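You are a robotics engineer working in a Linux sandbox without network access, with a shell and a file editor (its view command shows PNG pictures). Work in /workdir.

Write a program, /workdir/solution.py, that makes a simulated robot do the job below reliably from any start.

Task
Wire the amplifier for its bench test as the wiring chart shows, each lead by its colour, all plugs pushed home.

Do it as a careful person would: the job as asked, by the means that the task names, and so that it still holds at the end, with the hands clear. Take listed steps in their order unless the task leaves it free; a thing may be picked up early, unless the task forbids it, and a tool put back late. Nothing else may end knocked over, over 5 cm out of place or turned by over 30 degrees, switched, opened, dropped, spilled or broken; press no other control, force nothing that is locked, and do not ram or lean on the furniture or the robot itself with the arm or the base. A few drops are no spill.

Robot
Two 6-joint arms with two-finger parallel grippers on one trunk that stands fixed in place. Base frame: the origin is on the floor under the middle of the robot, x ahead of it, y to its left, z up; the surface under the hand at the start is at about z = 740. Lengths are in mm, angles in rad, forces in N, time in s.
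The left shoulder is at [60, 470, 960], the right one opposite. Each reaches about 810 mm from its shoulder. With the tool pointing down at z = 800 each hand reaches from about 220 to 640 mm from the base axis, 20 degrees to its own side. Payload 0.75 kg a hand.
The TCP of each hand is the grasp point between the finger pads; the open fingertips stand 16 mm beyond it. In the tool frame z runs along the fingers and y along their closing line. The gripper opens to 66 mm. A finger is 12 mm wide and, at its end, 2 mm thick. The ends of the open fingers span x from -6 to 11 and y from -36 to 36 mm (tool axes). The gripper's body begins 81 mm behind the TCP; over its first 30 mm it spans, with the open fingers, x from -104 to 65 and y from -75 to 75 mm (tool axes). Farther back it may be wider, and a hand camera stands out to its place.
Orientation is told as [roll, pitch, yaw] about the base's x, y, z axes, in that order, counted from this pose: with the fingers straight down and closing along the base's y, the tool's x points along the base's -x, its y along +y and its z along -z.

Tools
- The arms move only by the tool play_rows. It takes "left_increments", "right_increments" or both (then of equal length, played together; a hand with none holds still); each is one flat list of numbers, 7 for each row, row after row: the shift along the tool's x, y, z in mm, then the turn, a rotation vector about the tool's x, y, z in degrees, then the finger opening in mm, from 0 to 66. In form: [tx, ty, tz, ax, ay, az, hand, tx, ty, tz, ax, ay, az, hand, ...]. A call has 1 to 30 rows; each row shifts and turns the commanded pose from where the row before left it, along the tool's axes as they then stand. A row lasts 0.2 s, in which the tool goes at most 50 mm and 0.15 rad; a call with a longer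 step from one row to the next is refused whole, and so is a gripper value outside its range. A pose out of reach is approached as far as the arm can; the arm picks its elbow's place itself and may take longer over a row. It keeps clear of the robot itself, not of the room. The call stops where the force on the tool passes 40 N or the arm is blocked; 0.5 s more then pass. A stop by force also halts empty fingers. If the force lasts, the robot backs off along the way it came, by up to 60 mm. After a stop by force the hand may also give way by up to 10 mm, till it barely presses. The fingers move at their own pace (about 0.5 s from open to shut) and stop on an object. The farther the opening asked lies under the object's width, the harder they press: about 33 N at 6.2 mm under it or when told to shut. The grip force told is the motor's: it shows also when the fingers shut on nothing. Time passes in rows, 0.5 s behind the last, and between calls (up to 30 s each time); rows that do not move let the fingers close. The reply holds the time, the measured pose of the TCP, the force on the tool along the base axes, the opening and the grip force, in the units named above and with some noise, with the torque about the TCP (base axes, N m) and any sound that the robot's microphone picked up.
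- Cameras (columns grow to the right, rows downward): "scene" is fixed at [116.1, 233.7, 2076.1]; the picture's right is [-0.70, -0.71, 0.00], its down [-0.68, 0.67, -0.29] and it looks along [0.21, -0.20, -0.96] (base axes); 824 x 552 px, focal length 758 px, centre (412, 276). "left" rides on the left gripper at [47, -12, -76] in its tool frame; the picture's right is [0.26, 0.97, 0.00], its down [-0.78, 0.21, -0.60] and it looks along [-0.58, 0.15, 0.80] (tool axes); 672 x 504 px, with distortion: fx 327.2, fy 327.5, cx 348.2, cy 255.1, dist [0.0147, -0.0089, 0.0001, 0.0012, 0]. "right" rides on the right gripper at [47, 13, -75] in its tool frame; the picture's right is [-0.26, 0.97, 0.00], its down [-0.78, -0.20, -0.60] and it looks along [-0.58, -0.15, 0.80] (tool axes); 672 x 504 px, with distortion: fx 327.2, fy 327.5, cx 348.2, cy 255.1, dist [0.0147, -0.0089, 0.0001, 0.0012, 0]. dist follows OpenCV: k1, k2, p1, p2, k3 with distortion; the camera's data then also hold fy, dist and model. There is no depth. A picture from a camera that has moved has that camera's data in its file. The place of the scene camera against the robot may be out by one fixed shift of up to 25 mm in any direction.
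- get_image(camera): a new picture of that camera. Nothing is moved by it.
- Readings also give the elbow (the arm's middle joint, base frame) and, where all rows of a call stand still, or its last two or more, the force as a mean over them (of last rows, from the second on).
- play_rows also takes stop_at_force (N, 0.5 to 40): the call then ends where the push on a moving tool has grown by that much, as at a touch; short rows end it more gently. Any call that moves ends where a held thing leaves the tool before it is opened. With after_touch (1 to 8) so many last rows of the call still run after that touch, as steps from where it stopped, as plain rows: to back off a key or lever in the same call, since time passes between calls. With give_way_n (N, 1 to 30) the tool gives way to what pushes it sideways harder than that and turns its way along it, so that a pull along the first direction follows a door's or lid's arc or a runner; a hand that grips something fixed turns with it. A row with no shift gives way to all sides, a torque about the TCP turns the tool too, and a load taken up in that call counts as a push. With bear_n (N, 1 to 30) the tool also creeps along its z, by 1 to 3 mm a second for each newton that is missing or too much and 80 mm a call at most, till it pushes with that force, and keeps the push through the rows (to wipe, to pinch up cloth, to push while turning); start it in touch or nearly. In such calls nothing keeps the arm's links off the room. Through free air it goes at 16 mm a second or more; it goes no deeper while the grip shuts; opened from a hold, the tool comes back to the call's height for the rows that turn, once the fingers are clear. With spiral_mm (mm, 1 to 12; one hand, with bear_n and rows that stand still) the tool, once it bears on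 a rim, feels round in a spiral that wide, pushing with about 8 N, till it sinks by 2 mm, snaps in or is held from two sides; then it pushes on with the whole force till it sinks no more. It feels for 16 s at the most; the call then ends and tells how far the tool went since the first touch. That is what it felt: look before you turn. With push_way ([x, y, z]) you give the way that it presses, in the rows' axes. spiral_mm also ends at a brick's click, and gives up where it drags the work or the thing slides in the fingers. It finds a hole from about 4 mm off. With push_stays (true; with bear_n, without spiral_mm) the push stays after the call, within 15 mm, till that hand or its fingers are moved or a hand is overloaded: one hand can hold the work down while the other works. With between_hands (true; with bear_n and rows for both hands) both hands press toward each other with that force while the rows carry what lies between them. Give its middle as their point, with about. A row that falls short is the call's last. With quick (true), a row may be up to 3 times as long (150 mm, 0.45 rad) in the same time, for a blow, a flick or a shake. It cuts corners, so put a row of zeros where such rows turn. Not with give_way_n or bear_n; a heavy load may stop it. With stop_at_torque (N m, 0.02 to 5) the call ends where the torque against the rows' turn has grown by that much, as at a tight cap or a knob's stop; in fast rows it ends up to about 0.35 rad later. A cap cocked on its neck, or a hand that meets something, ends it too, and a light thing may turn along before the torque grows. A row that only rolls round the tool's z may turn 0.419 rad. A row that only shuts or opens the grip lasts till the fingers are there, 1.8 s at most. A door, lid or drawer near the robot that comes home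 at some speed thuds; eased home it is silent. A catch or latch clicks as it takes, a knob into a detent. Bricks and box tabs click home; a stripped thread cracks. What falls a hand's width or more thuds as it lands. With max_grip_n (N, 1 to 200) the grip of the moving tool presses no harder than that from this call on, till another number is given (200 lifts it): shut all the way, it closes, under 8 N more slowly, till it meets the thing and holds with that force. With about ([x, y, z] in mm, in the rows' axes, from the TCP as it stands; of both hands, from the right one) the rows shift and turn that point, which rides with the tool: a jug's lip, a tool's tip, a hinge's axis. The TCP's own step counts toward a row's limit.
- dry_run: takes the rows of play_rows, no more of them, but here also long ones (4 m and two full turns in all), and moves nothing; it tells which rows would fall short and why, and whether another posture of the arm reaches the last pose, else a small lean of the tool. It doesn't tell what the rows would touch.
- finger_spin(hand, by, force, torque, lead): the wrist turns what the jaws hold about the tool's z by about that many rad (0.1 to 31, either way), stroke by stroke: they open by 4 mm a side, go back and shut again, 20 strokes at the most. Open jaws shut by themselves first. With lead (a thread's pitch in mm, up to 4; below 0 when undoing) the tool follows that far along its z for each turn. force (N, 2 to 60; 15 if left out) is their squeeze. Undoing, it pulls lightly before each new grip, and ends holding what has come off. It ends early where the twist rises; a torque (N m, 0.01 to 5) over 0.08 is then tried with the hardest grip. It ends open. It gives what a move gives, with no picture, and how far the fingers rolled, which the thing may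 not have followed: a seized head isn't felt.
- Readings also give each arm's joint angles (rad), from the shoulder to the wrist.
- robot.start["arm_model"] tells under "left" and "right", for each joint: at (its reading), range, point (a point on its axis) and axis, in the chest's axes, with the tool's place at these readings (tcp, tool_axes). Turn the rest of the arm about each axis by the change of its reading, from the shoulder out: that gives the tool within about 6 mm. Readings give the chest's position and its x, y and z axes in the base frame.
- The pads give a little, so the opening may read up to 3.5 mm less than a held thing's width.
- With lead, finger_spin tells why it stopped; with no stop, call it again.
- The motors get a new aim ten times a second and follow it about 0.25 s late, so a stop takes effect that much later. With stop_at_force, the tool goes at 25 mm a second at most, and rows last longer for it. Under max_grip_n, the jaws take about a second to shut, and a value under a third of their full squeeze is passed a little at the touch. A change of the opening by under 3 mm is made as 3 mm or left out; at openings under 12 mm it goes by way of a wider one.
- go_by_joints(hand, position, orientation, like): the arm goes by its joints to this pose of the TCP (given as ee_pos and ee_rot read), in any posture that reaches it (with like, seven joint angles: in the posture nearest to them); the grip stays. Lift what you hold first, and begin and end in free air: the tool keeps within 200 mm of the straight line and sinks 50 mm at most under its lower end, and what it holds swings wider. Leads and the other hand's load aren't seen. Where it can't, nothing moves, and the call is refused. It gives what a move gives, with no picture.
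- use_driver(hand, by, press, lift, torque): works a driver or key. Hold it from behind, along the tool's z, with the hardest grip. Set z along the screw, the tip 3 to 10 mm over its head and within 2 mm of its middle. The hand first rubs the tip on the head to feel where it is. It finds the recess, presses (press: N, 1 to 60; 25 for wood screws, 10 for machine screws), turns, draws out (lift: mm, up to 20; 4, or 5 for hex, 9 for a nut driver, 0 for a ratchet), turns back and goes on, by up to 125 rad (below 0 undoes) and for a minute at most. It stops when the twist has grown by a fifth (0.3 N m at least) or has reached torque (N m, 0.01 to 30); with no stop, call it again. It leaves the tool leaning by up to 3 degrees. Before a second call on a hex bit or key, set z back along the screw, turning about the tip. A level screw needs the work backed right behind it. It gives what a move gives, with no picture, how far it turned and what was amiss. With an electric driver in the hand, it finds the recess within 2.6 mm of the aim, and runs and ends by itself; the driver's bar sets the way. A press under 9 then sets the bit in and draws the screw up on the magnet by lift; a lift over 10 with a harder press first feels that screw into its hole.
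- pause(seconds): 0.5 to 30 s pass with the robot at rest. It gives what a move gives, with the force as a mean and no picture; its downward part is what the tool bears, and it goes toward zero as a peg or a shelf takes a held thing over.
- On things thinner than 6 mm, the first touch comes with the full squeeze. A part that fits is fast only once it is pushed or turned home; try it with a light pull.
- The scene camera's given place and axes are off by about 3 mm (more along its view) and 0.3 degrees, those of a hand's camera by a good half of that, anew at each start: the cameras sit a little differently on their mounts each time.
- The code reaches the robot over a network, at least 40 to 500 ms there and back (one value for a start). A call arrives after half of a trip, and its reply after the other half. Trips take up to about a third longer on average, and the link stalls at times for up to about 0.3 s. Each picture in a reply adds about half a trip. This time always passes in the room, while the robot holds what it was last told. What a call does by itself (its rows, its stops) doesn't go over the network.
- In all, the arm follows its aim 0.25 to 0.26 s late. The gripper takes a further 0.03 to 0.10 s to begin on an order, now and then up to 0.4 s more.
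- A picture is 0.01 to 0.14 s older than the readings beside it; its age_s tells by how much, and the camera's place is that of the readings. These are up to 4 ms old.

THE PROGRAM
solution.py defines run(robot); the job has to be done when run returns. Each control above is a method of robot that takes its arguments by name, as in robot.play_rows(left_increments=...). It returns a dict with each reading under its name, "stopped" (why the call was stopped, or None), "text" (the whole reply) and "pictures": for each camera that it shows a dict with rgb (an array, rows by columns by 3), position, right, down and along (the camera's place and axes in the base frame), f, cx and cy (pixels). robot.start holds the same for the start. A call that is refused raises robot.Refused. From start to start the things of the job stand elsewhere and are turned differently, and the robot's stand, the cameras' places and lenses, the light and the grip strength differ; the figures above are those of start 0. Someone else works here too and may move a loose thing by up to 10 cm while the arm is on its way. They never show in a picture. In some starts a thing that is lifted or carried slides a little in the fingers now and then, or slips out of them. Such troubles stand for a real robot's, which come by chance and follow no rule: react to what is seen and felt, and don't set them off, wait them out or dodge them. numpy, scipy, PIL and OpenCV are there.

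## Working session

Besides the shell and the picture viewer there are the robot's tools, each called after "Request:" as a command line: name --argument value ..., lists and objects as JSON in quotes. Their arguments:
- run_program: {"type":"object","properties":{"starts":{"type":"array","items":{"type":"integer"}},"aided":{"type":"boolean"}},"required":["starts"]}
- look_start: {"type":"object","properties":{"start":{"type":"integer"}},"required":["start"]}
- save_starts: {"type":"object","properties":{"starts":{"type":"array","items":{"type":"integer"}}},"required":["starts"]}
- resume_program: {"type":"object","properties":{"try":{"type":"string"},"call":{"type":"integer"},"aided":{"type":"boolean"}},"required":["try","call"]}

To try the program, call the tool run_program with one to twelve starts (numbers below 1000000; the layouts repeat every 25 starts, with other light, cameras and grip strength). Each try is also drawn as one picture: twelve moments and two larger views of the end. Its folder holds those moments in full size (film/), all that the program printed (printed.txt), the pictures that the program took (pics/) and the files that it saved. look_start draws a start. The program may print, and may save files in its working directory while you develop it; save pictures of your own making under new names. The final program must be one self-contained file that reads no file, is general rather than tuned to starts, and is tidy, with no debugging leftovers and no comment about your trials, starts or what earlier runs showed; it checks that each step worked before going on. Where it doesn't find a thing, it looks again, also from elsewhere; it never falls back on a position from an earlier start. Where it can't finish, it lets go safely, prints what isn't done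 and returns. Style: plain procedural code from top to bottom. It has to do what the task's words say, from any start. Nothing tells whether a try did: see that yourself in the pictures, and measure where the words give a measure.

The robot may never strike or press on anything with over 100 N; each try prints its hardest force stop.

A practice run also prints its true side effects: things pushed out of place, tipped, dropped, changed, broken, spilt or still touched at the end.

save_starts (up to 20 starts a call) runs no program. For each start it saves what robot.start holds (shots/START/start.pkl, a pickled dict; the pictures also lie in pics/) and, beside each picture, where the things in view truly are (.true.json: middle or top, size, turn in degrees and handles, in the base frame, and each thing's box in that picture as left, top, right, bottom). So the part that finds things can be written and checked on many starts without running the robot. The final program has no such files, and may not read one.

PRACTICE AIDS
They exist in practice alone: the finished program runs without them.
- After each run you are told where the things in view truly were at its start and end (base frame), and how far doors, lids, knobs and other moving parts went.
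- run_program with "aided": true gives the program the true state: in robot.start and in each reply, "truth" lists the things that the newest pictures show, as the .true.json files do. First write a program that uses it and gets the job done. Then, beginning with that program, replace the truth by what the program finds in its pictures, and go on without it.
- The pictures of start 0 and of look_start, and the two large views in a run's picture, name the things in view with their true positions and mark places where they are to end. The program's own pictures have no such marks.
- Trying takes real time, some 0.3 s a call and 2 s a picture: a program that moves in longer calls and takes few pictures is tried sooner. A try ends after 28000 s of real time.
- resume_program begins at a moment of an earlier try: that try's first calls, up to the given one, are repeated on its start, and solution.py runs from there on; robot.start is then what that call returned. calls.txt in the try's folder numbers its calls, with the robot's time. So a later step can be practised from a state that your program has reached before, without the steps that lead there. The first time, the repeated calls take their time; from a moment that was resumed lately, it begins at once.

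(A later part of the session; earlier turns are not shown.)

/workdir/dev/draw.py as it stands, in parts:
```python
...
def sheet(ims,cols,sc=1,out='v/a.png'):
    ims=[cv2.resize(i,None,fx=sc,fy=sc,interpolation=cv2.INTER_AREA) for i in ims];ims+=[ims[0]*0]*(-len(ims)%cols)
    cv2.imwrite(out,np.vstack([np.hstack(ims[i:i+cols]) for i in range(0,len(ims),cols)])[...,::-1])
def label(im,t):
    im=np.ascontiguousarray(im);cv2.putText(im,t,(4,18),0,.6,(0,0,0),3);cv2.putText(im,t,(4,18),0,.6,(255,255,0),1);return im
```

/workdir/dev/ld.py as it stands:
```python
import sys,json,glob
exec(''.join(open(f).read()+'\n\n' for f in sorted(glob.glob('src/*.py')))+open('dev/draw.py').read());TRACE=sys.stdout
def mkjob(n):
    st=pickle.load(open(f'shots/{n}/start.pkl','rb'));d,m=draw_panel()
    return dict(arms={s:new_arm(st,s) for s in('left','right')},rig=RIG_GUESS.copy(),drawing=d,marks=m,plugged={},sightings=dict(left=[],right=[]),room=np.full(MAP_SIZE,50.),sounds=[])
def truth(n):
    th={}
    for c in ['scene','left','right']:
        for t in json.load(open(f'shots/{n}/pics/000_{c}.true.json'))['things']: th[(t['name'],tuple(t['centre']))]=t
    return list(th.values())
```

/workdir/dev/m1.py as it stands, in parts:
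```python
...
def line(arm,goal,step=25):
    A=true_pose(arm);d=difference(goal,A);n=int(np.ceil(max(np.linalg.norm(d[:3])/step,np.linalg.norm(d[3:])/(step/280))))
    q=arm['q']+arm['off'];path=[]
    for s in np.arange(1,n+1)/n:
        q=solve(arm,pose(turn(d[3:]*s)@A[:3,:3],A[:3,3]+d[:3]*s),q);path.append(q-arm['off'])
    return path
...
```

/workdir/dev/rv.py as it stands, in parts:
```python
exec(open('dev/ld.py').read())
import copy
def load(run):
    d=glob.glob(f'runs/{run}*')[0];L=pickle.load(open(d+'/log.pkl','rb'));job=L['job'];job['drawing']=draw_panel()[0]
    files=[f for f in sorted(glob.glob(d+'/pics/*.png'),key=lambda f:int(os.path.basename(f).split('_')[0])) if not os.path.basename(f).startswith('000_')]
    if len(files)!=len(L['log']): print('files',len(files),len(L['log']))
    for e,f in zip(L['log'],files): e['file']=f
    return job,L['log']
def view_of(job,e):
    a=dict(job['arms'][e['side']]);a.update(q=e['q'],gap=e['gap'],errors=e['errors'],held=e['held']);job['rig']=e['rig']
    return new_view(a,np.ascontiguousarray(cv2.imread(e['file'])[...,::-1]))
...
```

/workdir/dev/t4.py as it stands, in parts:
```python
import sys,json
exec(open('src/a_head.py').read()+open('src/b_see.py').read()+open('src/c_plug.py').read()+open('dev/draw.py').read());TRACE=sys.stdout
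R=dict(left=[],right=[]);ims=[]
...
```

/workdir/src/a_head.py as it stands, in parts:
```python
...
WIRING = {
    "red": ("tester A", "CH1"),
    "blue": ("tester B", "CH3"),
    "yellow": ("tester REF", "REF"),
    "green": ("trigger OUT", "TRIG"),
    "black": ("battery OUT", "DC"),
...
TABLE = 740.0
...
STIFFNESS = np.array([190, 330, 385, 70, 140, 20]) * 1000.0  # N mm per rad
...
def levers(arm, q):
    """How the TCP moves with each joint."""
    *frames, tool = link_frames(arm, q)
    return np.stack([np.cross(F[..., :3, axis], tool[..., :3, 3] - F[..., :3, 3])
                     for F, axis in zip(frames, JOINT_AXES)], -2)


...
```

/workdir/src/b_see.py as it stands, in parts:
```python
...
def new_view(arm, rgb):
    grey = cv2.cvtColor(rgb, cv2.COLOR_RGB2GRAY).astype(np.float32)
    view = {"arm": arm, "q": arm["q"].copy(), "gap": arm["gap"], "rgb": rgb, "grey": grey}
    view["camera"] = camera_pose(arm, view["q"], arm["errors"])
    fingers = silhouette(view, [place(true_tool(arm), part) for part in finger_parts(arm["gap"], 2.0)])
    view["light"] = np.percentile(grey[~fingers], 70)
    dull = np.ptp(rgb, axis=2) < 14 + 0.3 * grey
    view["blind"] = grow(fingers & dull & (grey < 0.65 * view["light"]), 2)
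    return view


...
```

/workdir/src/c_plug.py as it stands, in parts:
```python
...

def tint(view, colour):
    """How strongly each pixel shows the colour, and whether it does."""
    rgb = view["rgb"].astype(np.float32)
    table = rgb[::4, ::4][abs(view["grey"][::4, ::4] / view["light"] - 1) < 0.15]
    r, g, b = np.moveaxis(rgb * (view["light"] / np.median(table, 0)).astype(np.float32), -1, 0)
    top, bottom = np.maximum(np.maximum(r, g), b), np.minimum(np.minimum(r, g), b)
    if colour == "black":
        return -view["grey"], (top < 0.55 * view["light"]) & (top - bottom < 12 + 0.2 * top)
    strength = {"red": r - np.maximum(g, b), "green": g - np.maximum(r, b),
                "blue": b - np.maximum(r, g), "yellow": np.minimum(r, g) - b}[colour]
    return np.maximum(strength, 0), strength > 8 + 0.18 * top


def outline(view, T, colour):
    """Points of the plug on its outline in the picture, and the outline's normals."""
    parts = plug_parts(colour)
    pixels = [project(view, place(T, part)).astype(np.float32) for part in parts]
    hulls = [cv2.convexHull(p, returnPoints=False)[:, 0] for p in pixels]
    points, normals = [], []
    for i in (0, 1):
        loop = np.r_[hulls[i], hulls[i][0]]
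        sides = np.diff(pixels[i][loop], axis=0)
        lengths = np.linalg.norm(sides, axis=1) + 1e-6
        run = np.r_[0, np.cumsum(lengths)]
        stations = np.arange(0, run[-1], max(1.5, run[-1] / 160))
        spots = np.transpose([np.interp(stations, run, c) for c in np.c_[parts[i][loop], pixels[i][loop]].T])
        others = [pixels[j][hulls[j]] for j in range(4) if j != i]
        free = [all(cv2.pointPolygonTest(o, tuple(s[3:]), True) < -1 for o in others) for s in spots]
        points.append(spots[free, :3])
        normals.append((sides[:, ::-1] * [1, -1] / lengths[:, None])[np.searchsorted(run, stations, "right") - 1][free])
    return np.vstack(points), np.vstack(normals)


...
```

```bash
cd /workdir && grep -B1 "PIC .* \(scan\|hover\)" runs/012_start1/trace.txt | grep "^     c" | sed 's/gap.*//' | sort -k2,2 -s | cut -c1-150
```

```text
     c20 l t=60 [244.4  42.7 981.8] q [-125   54  118   20  135 -124] lag [  4   8 -30   2   9   8] F [-3.0, 11.5, -2.9] 
     c21 l t=63 [349.5  37.5 979.5] q [-110   69   97   31  133 -109] lag [  6   0 -19   3  -2   8] F [-5.5, 10.4, -1.6] 
     c22 l t=65 [348.3  41.3 976.4] q [-110   69   98   30  134 -109] lag [  6 -28 -10  -1   1   5] F [0.1, -1.4, -2.4] 
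     c43 l t=105 [350.8  39.7 977.4] q [-110   69   97   31  133 -109] lag [  1  -5 -19   0   5   2] F [-4.3, 8.4, -1.8] 
     c64 l t=145 [250.8  40.  982.4] q [-124   56  116   20  135 -122] lag [ -2   3 -22   1   7  -2] F [-3.4, 11.9, -3.0] 
     c65 l t=151 [367.6 -57.6 802.1] q [-95 109  93 -46  82 119] lag [  2  -1 -28  -2  12  -3] F [-7.5, 10.7, 2.7] 
     c102 l t=201 [251.5  39.6 981.6] q [-124   56  115   20  136 -122] lag [-4 -3 -9 -5  2 -5] F [-3.1, 12.2, -3.4] 
     c103 l t=206 [366.9  21.9 806.4] q [-93  87 127 -22  70  79] lag [  6  -7 -11  -6   3   8] F [-4.3, 6.4, 1.9] 
     c270 l t=439 [351.5  43.7 980. ] q [-109   68   98   29  133 -108] lag [-10  -4 -20   4   7 -11] F [-6.1, 12.6, -3.7] 
     c271 l t=444 [457.4  18.7 811. ] q [-84 101 101 -10  74  90] lag [  2 -11  -4  -4  -3   2] F [-9.4, 11.1, 2.1] 
     c284 l t=463 [345.2  39.2 971.9] q [-110   69   99   30  133 -109] lag [ -2 -45 -18   1   5  -4] F [0.5, -0.3, -6.1] 
     c285 l t=469 [460.5  17.3 808.9] q [-82 103  97 -15  78 105] lag [  6   4 -31  -6  13   7] F [-10.8, 10.3, 1.5] 
     c379 l t=585 [350.2  40.7 966.1] q [-109   70   99   30  132 -109] lag [ -5 -24 -30   1  17  -1] F [-1.0, 5.5, -5.0] 
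     c380 l t=588 [490.9 148.1 816.1] q [ -87   90  130   85   83 -171] lag [  5  -6 -11   8  -4  -6] F [-6.8, 7.3, 2.7] 
     c421 l t=638 [350.3  40.3 978.8] q [-109   69   98   30  133 -109] lag [ -4  -3 -21  -1  10  -6] F [-6.3, 12.6, -2.5] 
     c422 l t=644 [425.1 102.6 810. ] q [-78  86 125  -6  87  73] lag [  1 -10  -7  -3   2   4] F [-8.6, 9.0, 2.1] 
     c440 l t=670 [251.2  39.  984.3] q [-124   56  115   20  135 -122] lag [ -5 -45 -11   0   7  -9] F [0.7, -1.0, -5.2] 
     c586 l t=875 [248.7  38.5 980.1] q [-125   57  114   21  136 -123] lag [ 1 -8 -1 -3 -6 -3] F [-3.2, 11.7, -2.8] 
     c587 l t=879 [322.1 -20.8 809.6] q [-111   88  125    7   64    0] lag [ -1   0 -14  -1  -6   2] F [-5.1, 7.2, 3.2] 
     c631 l t=935 [251.6  41.9 983.3] q [-124   55  116   21  135 -122] lag [ -5 -39 -18  -3   7  -3] F [0.8, -0.1, -5.8] 
     c17 r t=50 [ 252.  -240.8  982.6] q [ 96  -2 188 -16 120 103] lag [ -1 -25   1   3   5  -3] F [4.4, 7.7, -0.3] 
     c18 r t=53 [ 349.7 -242.3  982.3] q [ 77  14 173 -23 110  88] lag [  1   5  -9  -7 -12   5] F [-6.8, -4.8, -0.8] 
     c24 r t=74 [ 469.2 -100.8  805.7] q [ 78  92 117 -16  82 -40] lag [  3  -7 -11   0   4   0] F [-8.8, -9.2, 1.2] 
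     c45 r t=114 [494.4 -99.1 808.1] q [ 82 100 103 -42  94 -36] lag [  3   0 -26  -2   8  -6] F [-8.9, -10.6, 2.7] 
     c147 r t=266 [ 350.  -240.6  980.7] q [ 78  15 173 -25 109  90] lag [ -1   1 -28   2  11  -6] F [-5.1, -6.2, -2.6] 
     c148 r t=271 [ 474.2 -207.6  810.3] q [ 72  77 148 -59  77 -45] lag [ -8  -8 -12   3  -5 -17] F [-7.7, -5.8, 3.2] 
     c166 r t=299 [ 349.  -241.8  980.4] q [ 77  15 173 -24 110  90] lag [ -6 -33 -11   4   0  -3] F [0.8, 0.5, -6.0] 
     c167 r t=303 [ 443.6 -239.1  806.8] q [ 45  64 172  38  56 -95] lag [ -4   4 -22  -2   5   1] F [-8.1, -3.5, 1.6] 
     c215 r t=363 [ 350.5 -240.8  983.9] q [ 77  14 172 -23 110  89] lag [  3 -26 -11  -3   4   0] F [5.9, 3.8, -1.8] 
     c216 r t=368 [ 408.4 -257.3  808.6] q [  39   61  175   47   76 -162] lag [ -5   0 -13   3   0  -6] F [-8.3, -2.8, 1.5] 
     c442 r t=678 [349.9  -3.4 808.5] q [116 103  97 -45 114 215] lag [  0 -13  -2  -9  -3  10] F [-6.3, -13.6, 1.5] 
     c485 r t=733 [ 250.  -244.7  986. ] q [ 96  -5 190 -16 119 104] lag [  8 -23   0  -5   5   8] F [6.6, 6.5, 0.6] 
     c486 r t=738 [ 343.7 -234.4  812. ] q [  51   50  196   60   64 -118] lag [ -6  -5 -17  -4   4   3] F [-7.6, -2.8, 2.2] 
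     c543 r t=812 [ 249.  -239.8  981.8] q [ 96  -2 188 -15 120 104] lag [ -2  -6 -14  -5   9  -3] F [-3.7, -6.8, -2.8] 
     c544 r t=817 [ 318.  -216.2  810.7] q [  58   50  197   61   67 -127] lag [-13 -13  -4   2   5  -9] F [-7.4, -3.4, 1.4] 
     c633 r t=944 [296.  -40.  808.9] q [117 105  92 -26 145 255] lag [ -2 -15  -4  -3   6   3] F [-5.2, -13.4, 1.4] 
```

```bash
cd /workdir && python3 dev/rv.py 012 held 240
```

```text
(no output)
```

View /workdir/v/a.png

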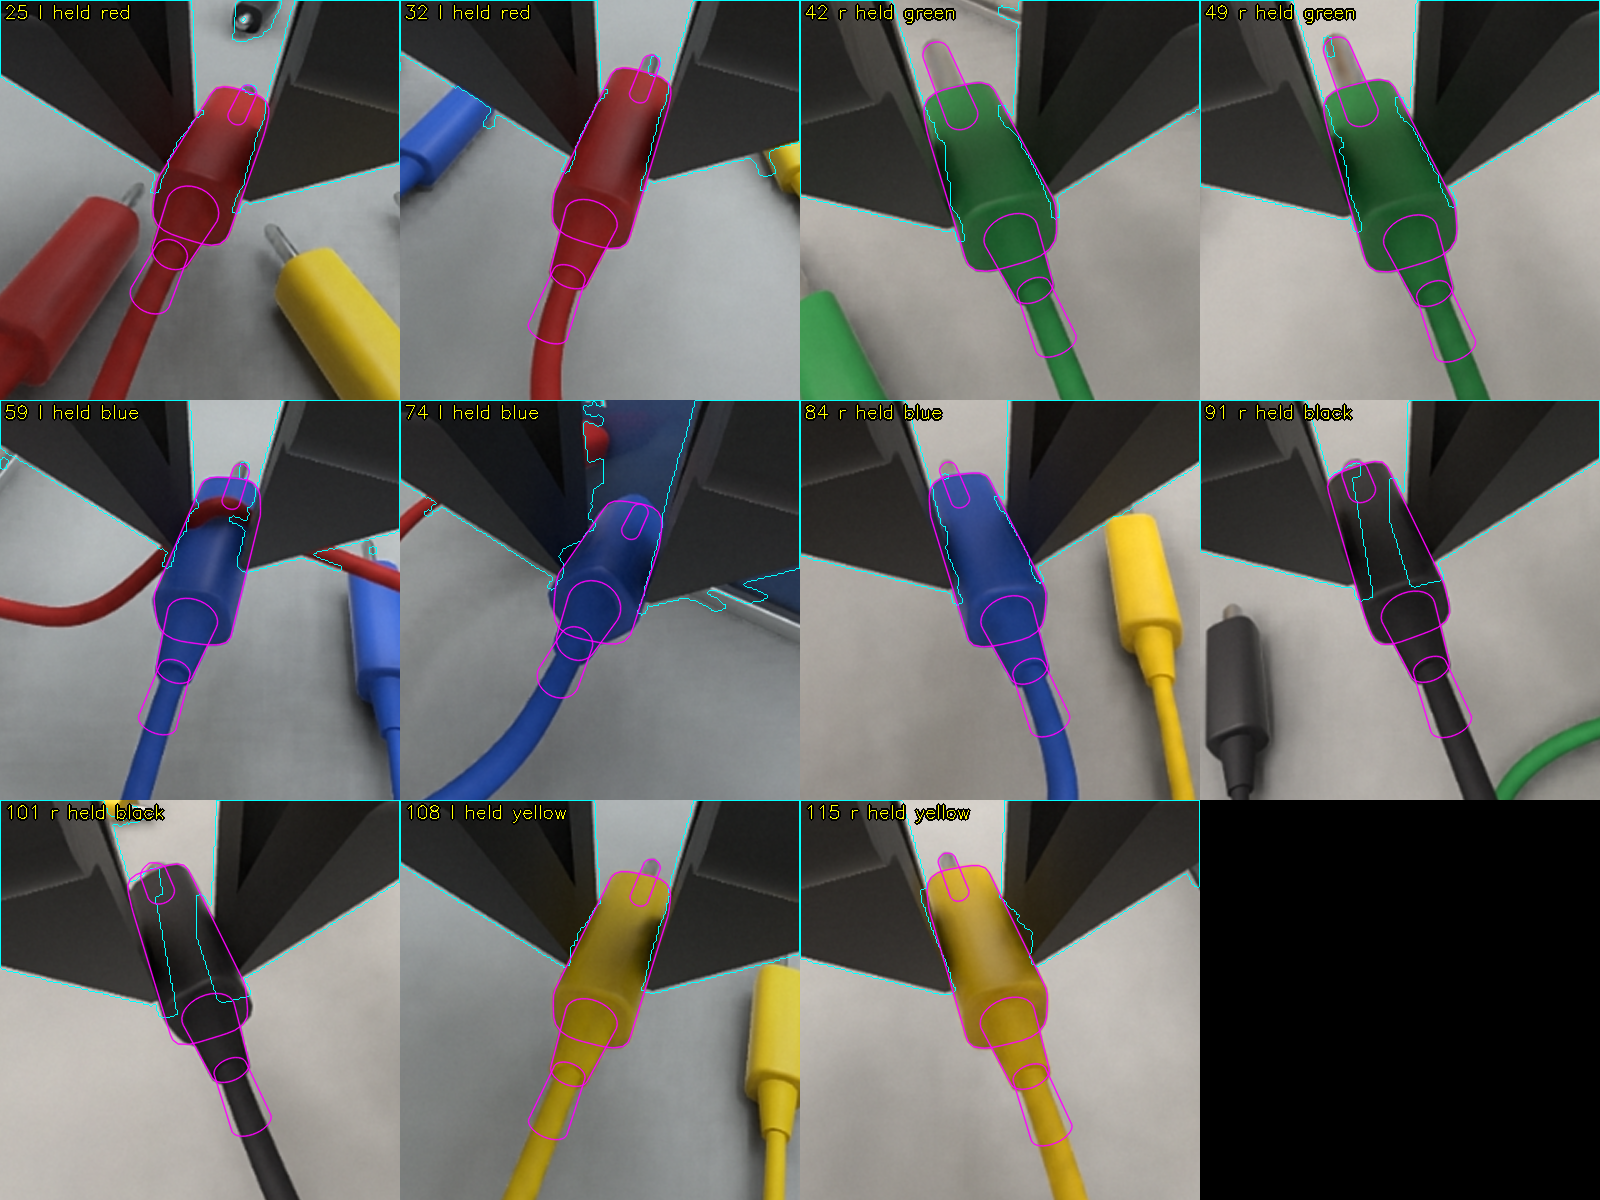

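```bash
cd /workdir && cat > dev/lag1.py <<'EOF'
exec(open('dev/ld.py').read())
job=mkjob(1);rows=[];L=open('runs/012_start1/trace.txt').read().split('\n')
for i,l in enumerate(L):
    m=re.match(r'\s+c(\d+) (\w) t=\d+ \[(.*?)\] q \[(.*?)\] lag \[(.*?)\] F \[(.*?)\]',l)
    if m and not (L[i+1].strip().startswith('pin') and not L[i+1].endswith('None')):
        rows.append((m[2],np.array(m[4].split(),float)/100,np.array(m[5].split(),float)))
im=np.full((800,1500,3),255,np.uint8)
for s,q,lag in rows:
    a=job['arms']['left' if s=='l' else 'right'];lv=-levers(a,q)[:,2]
    for j in range(6):
        x0,y0=j%3*500,j//3*400;x=lv[j] if j in(1,2,3,4) else q[j]*200
        cv2.circle(im,(int(x0+(250+x*.6 if j not in(1,2) else x*.7)),int(y0+150-lag[j]*4)),2,(255,0,0) if s=='l' else (0,0,255),-1)
for j in range(6):
    x0,y0=j%3*500,j//3*400
    for v in range(-50,31,10): cv2.line(im,(x0,y0+150-v*4),(x0+480,y0+150-v*4),(200,200,200) if v else (0,0,0));cv2.putText(im,str(v),(x0,y0+150-v*4),0,.4,(0,0,0))
    for x in range(-400,701,100):
        u=int(x0+(250+x*.6 if j not in(1,2) else x*.7))
        if x0<=u<x0+490: cv2.putText(im,str(x),(u-10,y0+390),0,.4,(0,0,0))
cv2.imwrite('v/a.png',im)
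EOF
python3 dev/lag1.py
```

```text
(no output)
```

View /workdir/v/a.png

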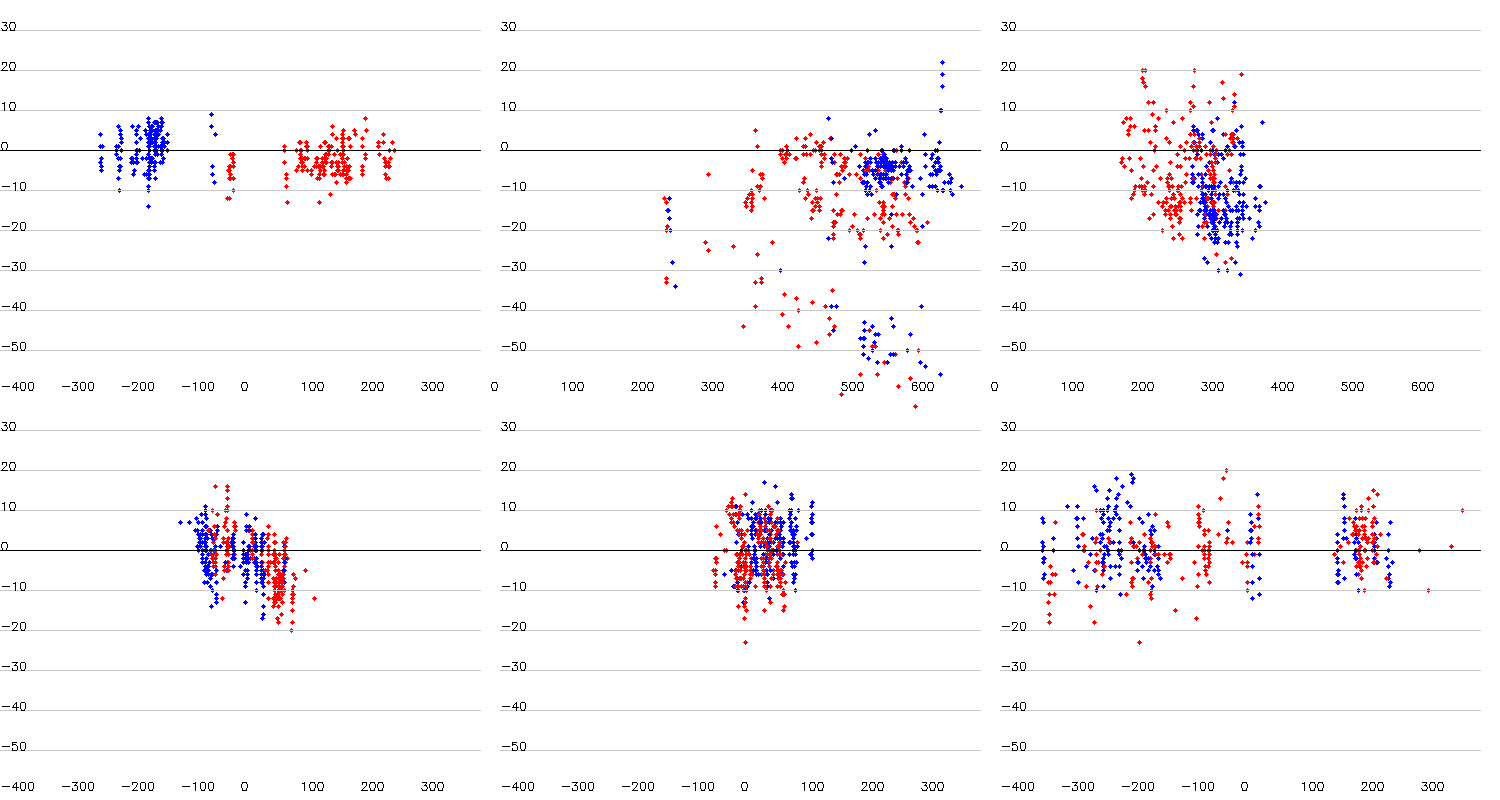

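```bash
cd /workdir && cat > dev/lag2.py <<'EOF'
exec(open('dev/ld.py').read())
job=mkjob(1);L=open('runs/012_start1/trace.txt').read().split('\n')
im=np.full((900,1500,3),255,np.uint8)
for i,l in enumerate(L):
    m=re.match(r'\s+c(\d+) (\w) t=\d+ \[(.*?)\] q \[(.*?)\] lag \[(.*?)\] F \[(.*?)\]',l)
    if not m: continue
    a=job['arms']['left' if m[2]=='l' else 'right'];q=np.array(m[4].split(),float)/100;lag=np.array(m[5].split(),float)/1000;F=np.array(m[6].split(','),float)
    J=levers(a,q);r=lag+J@F/STIFFNESS;d=r@J
    for k in range(3): cv2.circle(im,(int(m[1])*2+40,int(150+300*k-d[k]*7)),2,(255,0,0) if m[2]=='l' else (0,0,255),-1)
for k in range(3):
    for v in range(-20,21,10): cv2.line(im,(0,150+300*k-v*7),(1500,150+300*k-v*7),(200,200,200) if v else (0,0,0));cv2.putText(im,str(v),(0,150+300*k-v*7),0,.4,(0,0,0))
for c in range(0,700,50): cv2.putText(im,str(c),(c*2+30,895),0,.4,(0,0,0))
cv2.imwrite('v/a.png',im)
EOF
python3 dev/lag2.py
```

```text
(no output)
```

View /workdir/v/a.png

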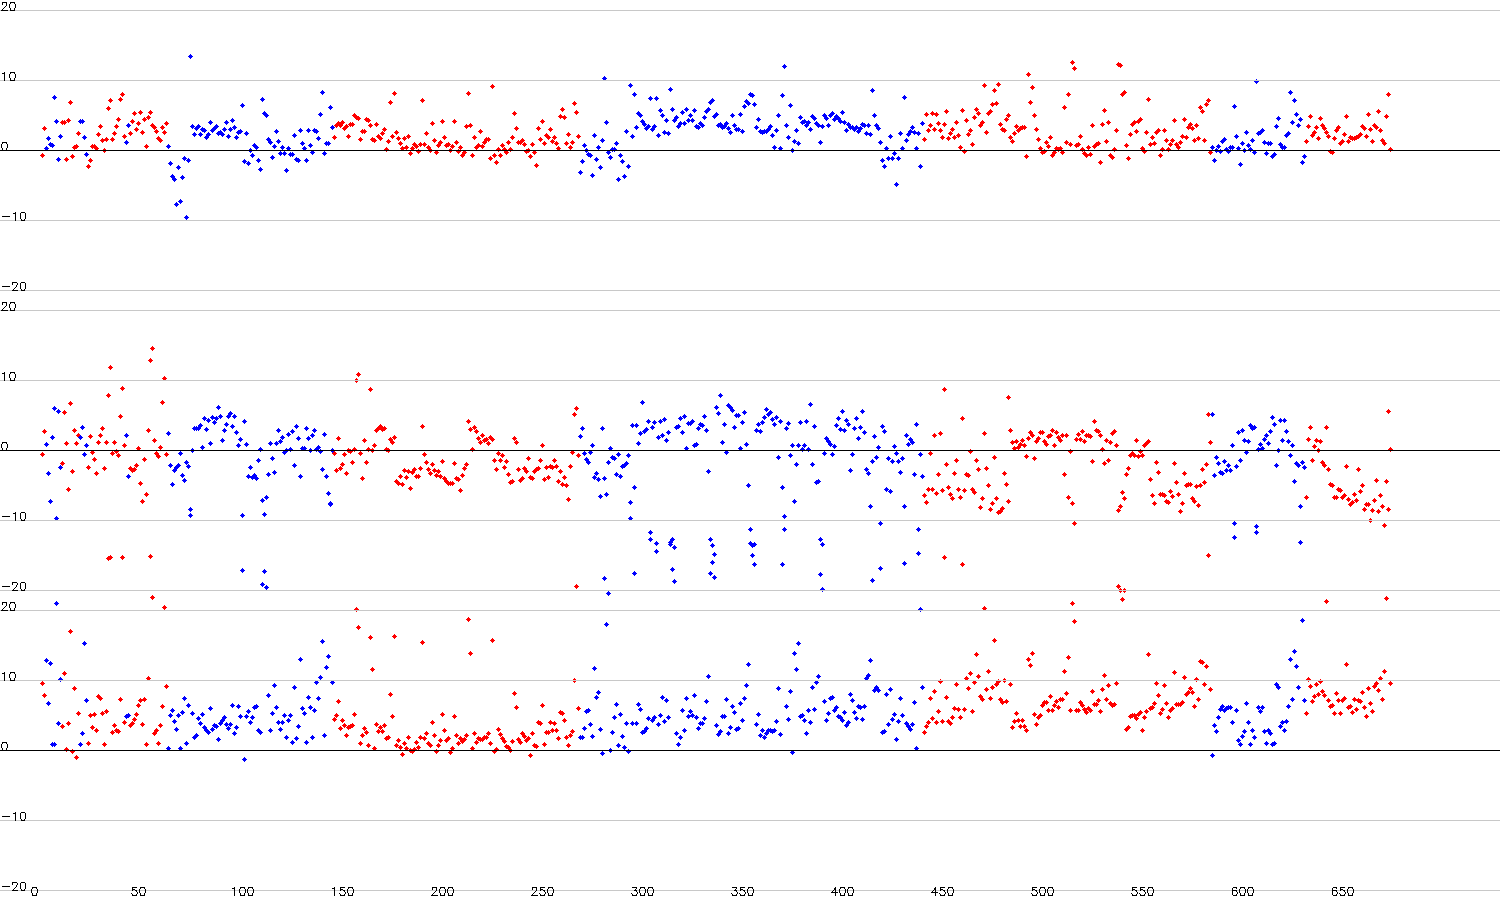

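```bash
cd /workdir && python3 - <<'EOF'
p='src/c_plug.py';s=open(p).read()
a=s.index('def tint');b=s.index('def outline')
s=s[:a]+'''def tint(view, colour):
    """How strongly each pixel shows the colour, and whether it does."""
    if colour not in view:
        r, g, b = np.moveaxis(view["balanced"], -1, 0)
        top, bottom = view["balanced"].max(2), view["balanced"].min(2)
        if colour == "black":
            size = int(30 * view["arm"]["lens"][0] / (view["camera"][2, 3] - TABLE))
            ground = cv2.morphologyEx(cv2.blur(view["grey"], (3, 3)), cv2.MORPH_CLOSE, np.ones((size, size)))
            dark = view["grey"] < np.clip(0.64 * ground, 0.42 * view["light"], 0.75 * view["light"])
            view[colour] = -view["grey"], dark & (top - bottom < 12 + 0.2 * top)
        else:
            strength = {"red": r - np.maximum(g, b), "green": g - np.maximum(r, b),
                        "blue": b - np.maximum(r, g), "yellow": np.minimum(r, g) - b}[colour]
            view[colour] = np.maximum(strength, 0), strength > 8 + 0.18 * top
    return view[colour]


'''+s[b:]
open(p,'w').write(s)
p='src/b_see.py';s=open(p).read()
s=s.replace('''    dull = np.ptp(rgb, axis=2) < 14 + 0.3 * grey
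''','''    table = np.median(rgb[abs(grey / view["light"] - 1) < 0.15][::16], 0)
    view["balanced"] = rgb * (view["light"] / table).astype(np.float32)
    dull = np.ptp(rgb, axis=2) < 14 + 0.3 * grey
''')
open(p,'w').write(s)
EOF
cat > dev/t7.py <<'EOF'
exec(open('dev/rv.py').read())
job,G=load(sys.argv[1]);ims=[]
C=dict(red=(255,0,0),green=(0,255,0),blue=(0,128,255),yellow=(255,255,0),black=(255,0,255))
for i in map(int,sys.argv[2].split(',')):
    v=view_of(job,G[i]);im=v['rgb'].copy()
    for c in WIRING: cv2.drawContours(im,cv2.findContours((tint(v,c)[1]&~v['blind']).astype(np.uint8),cv2.RETR_LIST,cv2.CHAIN_APPROX_NONE)[0],-1,C[c],1)
    ims.append(label(im[::-1,::-1],str(i)))
sheet(ims,3,.9)
EOF
python3 dev/t7.py 012 12,13,17,54,81,82,88,89,105
```

```text
(no output)
```

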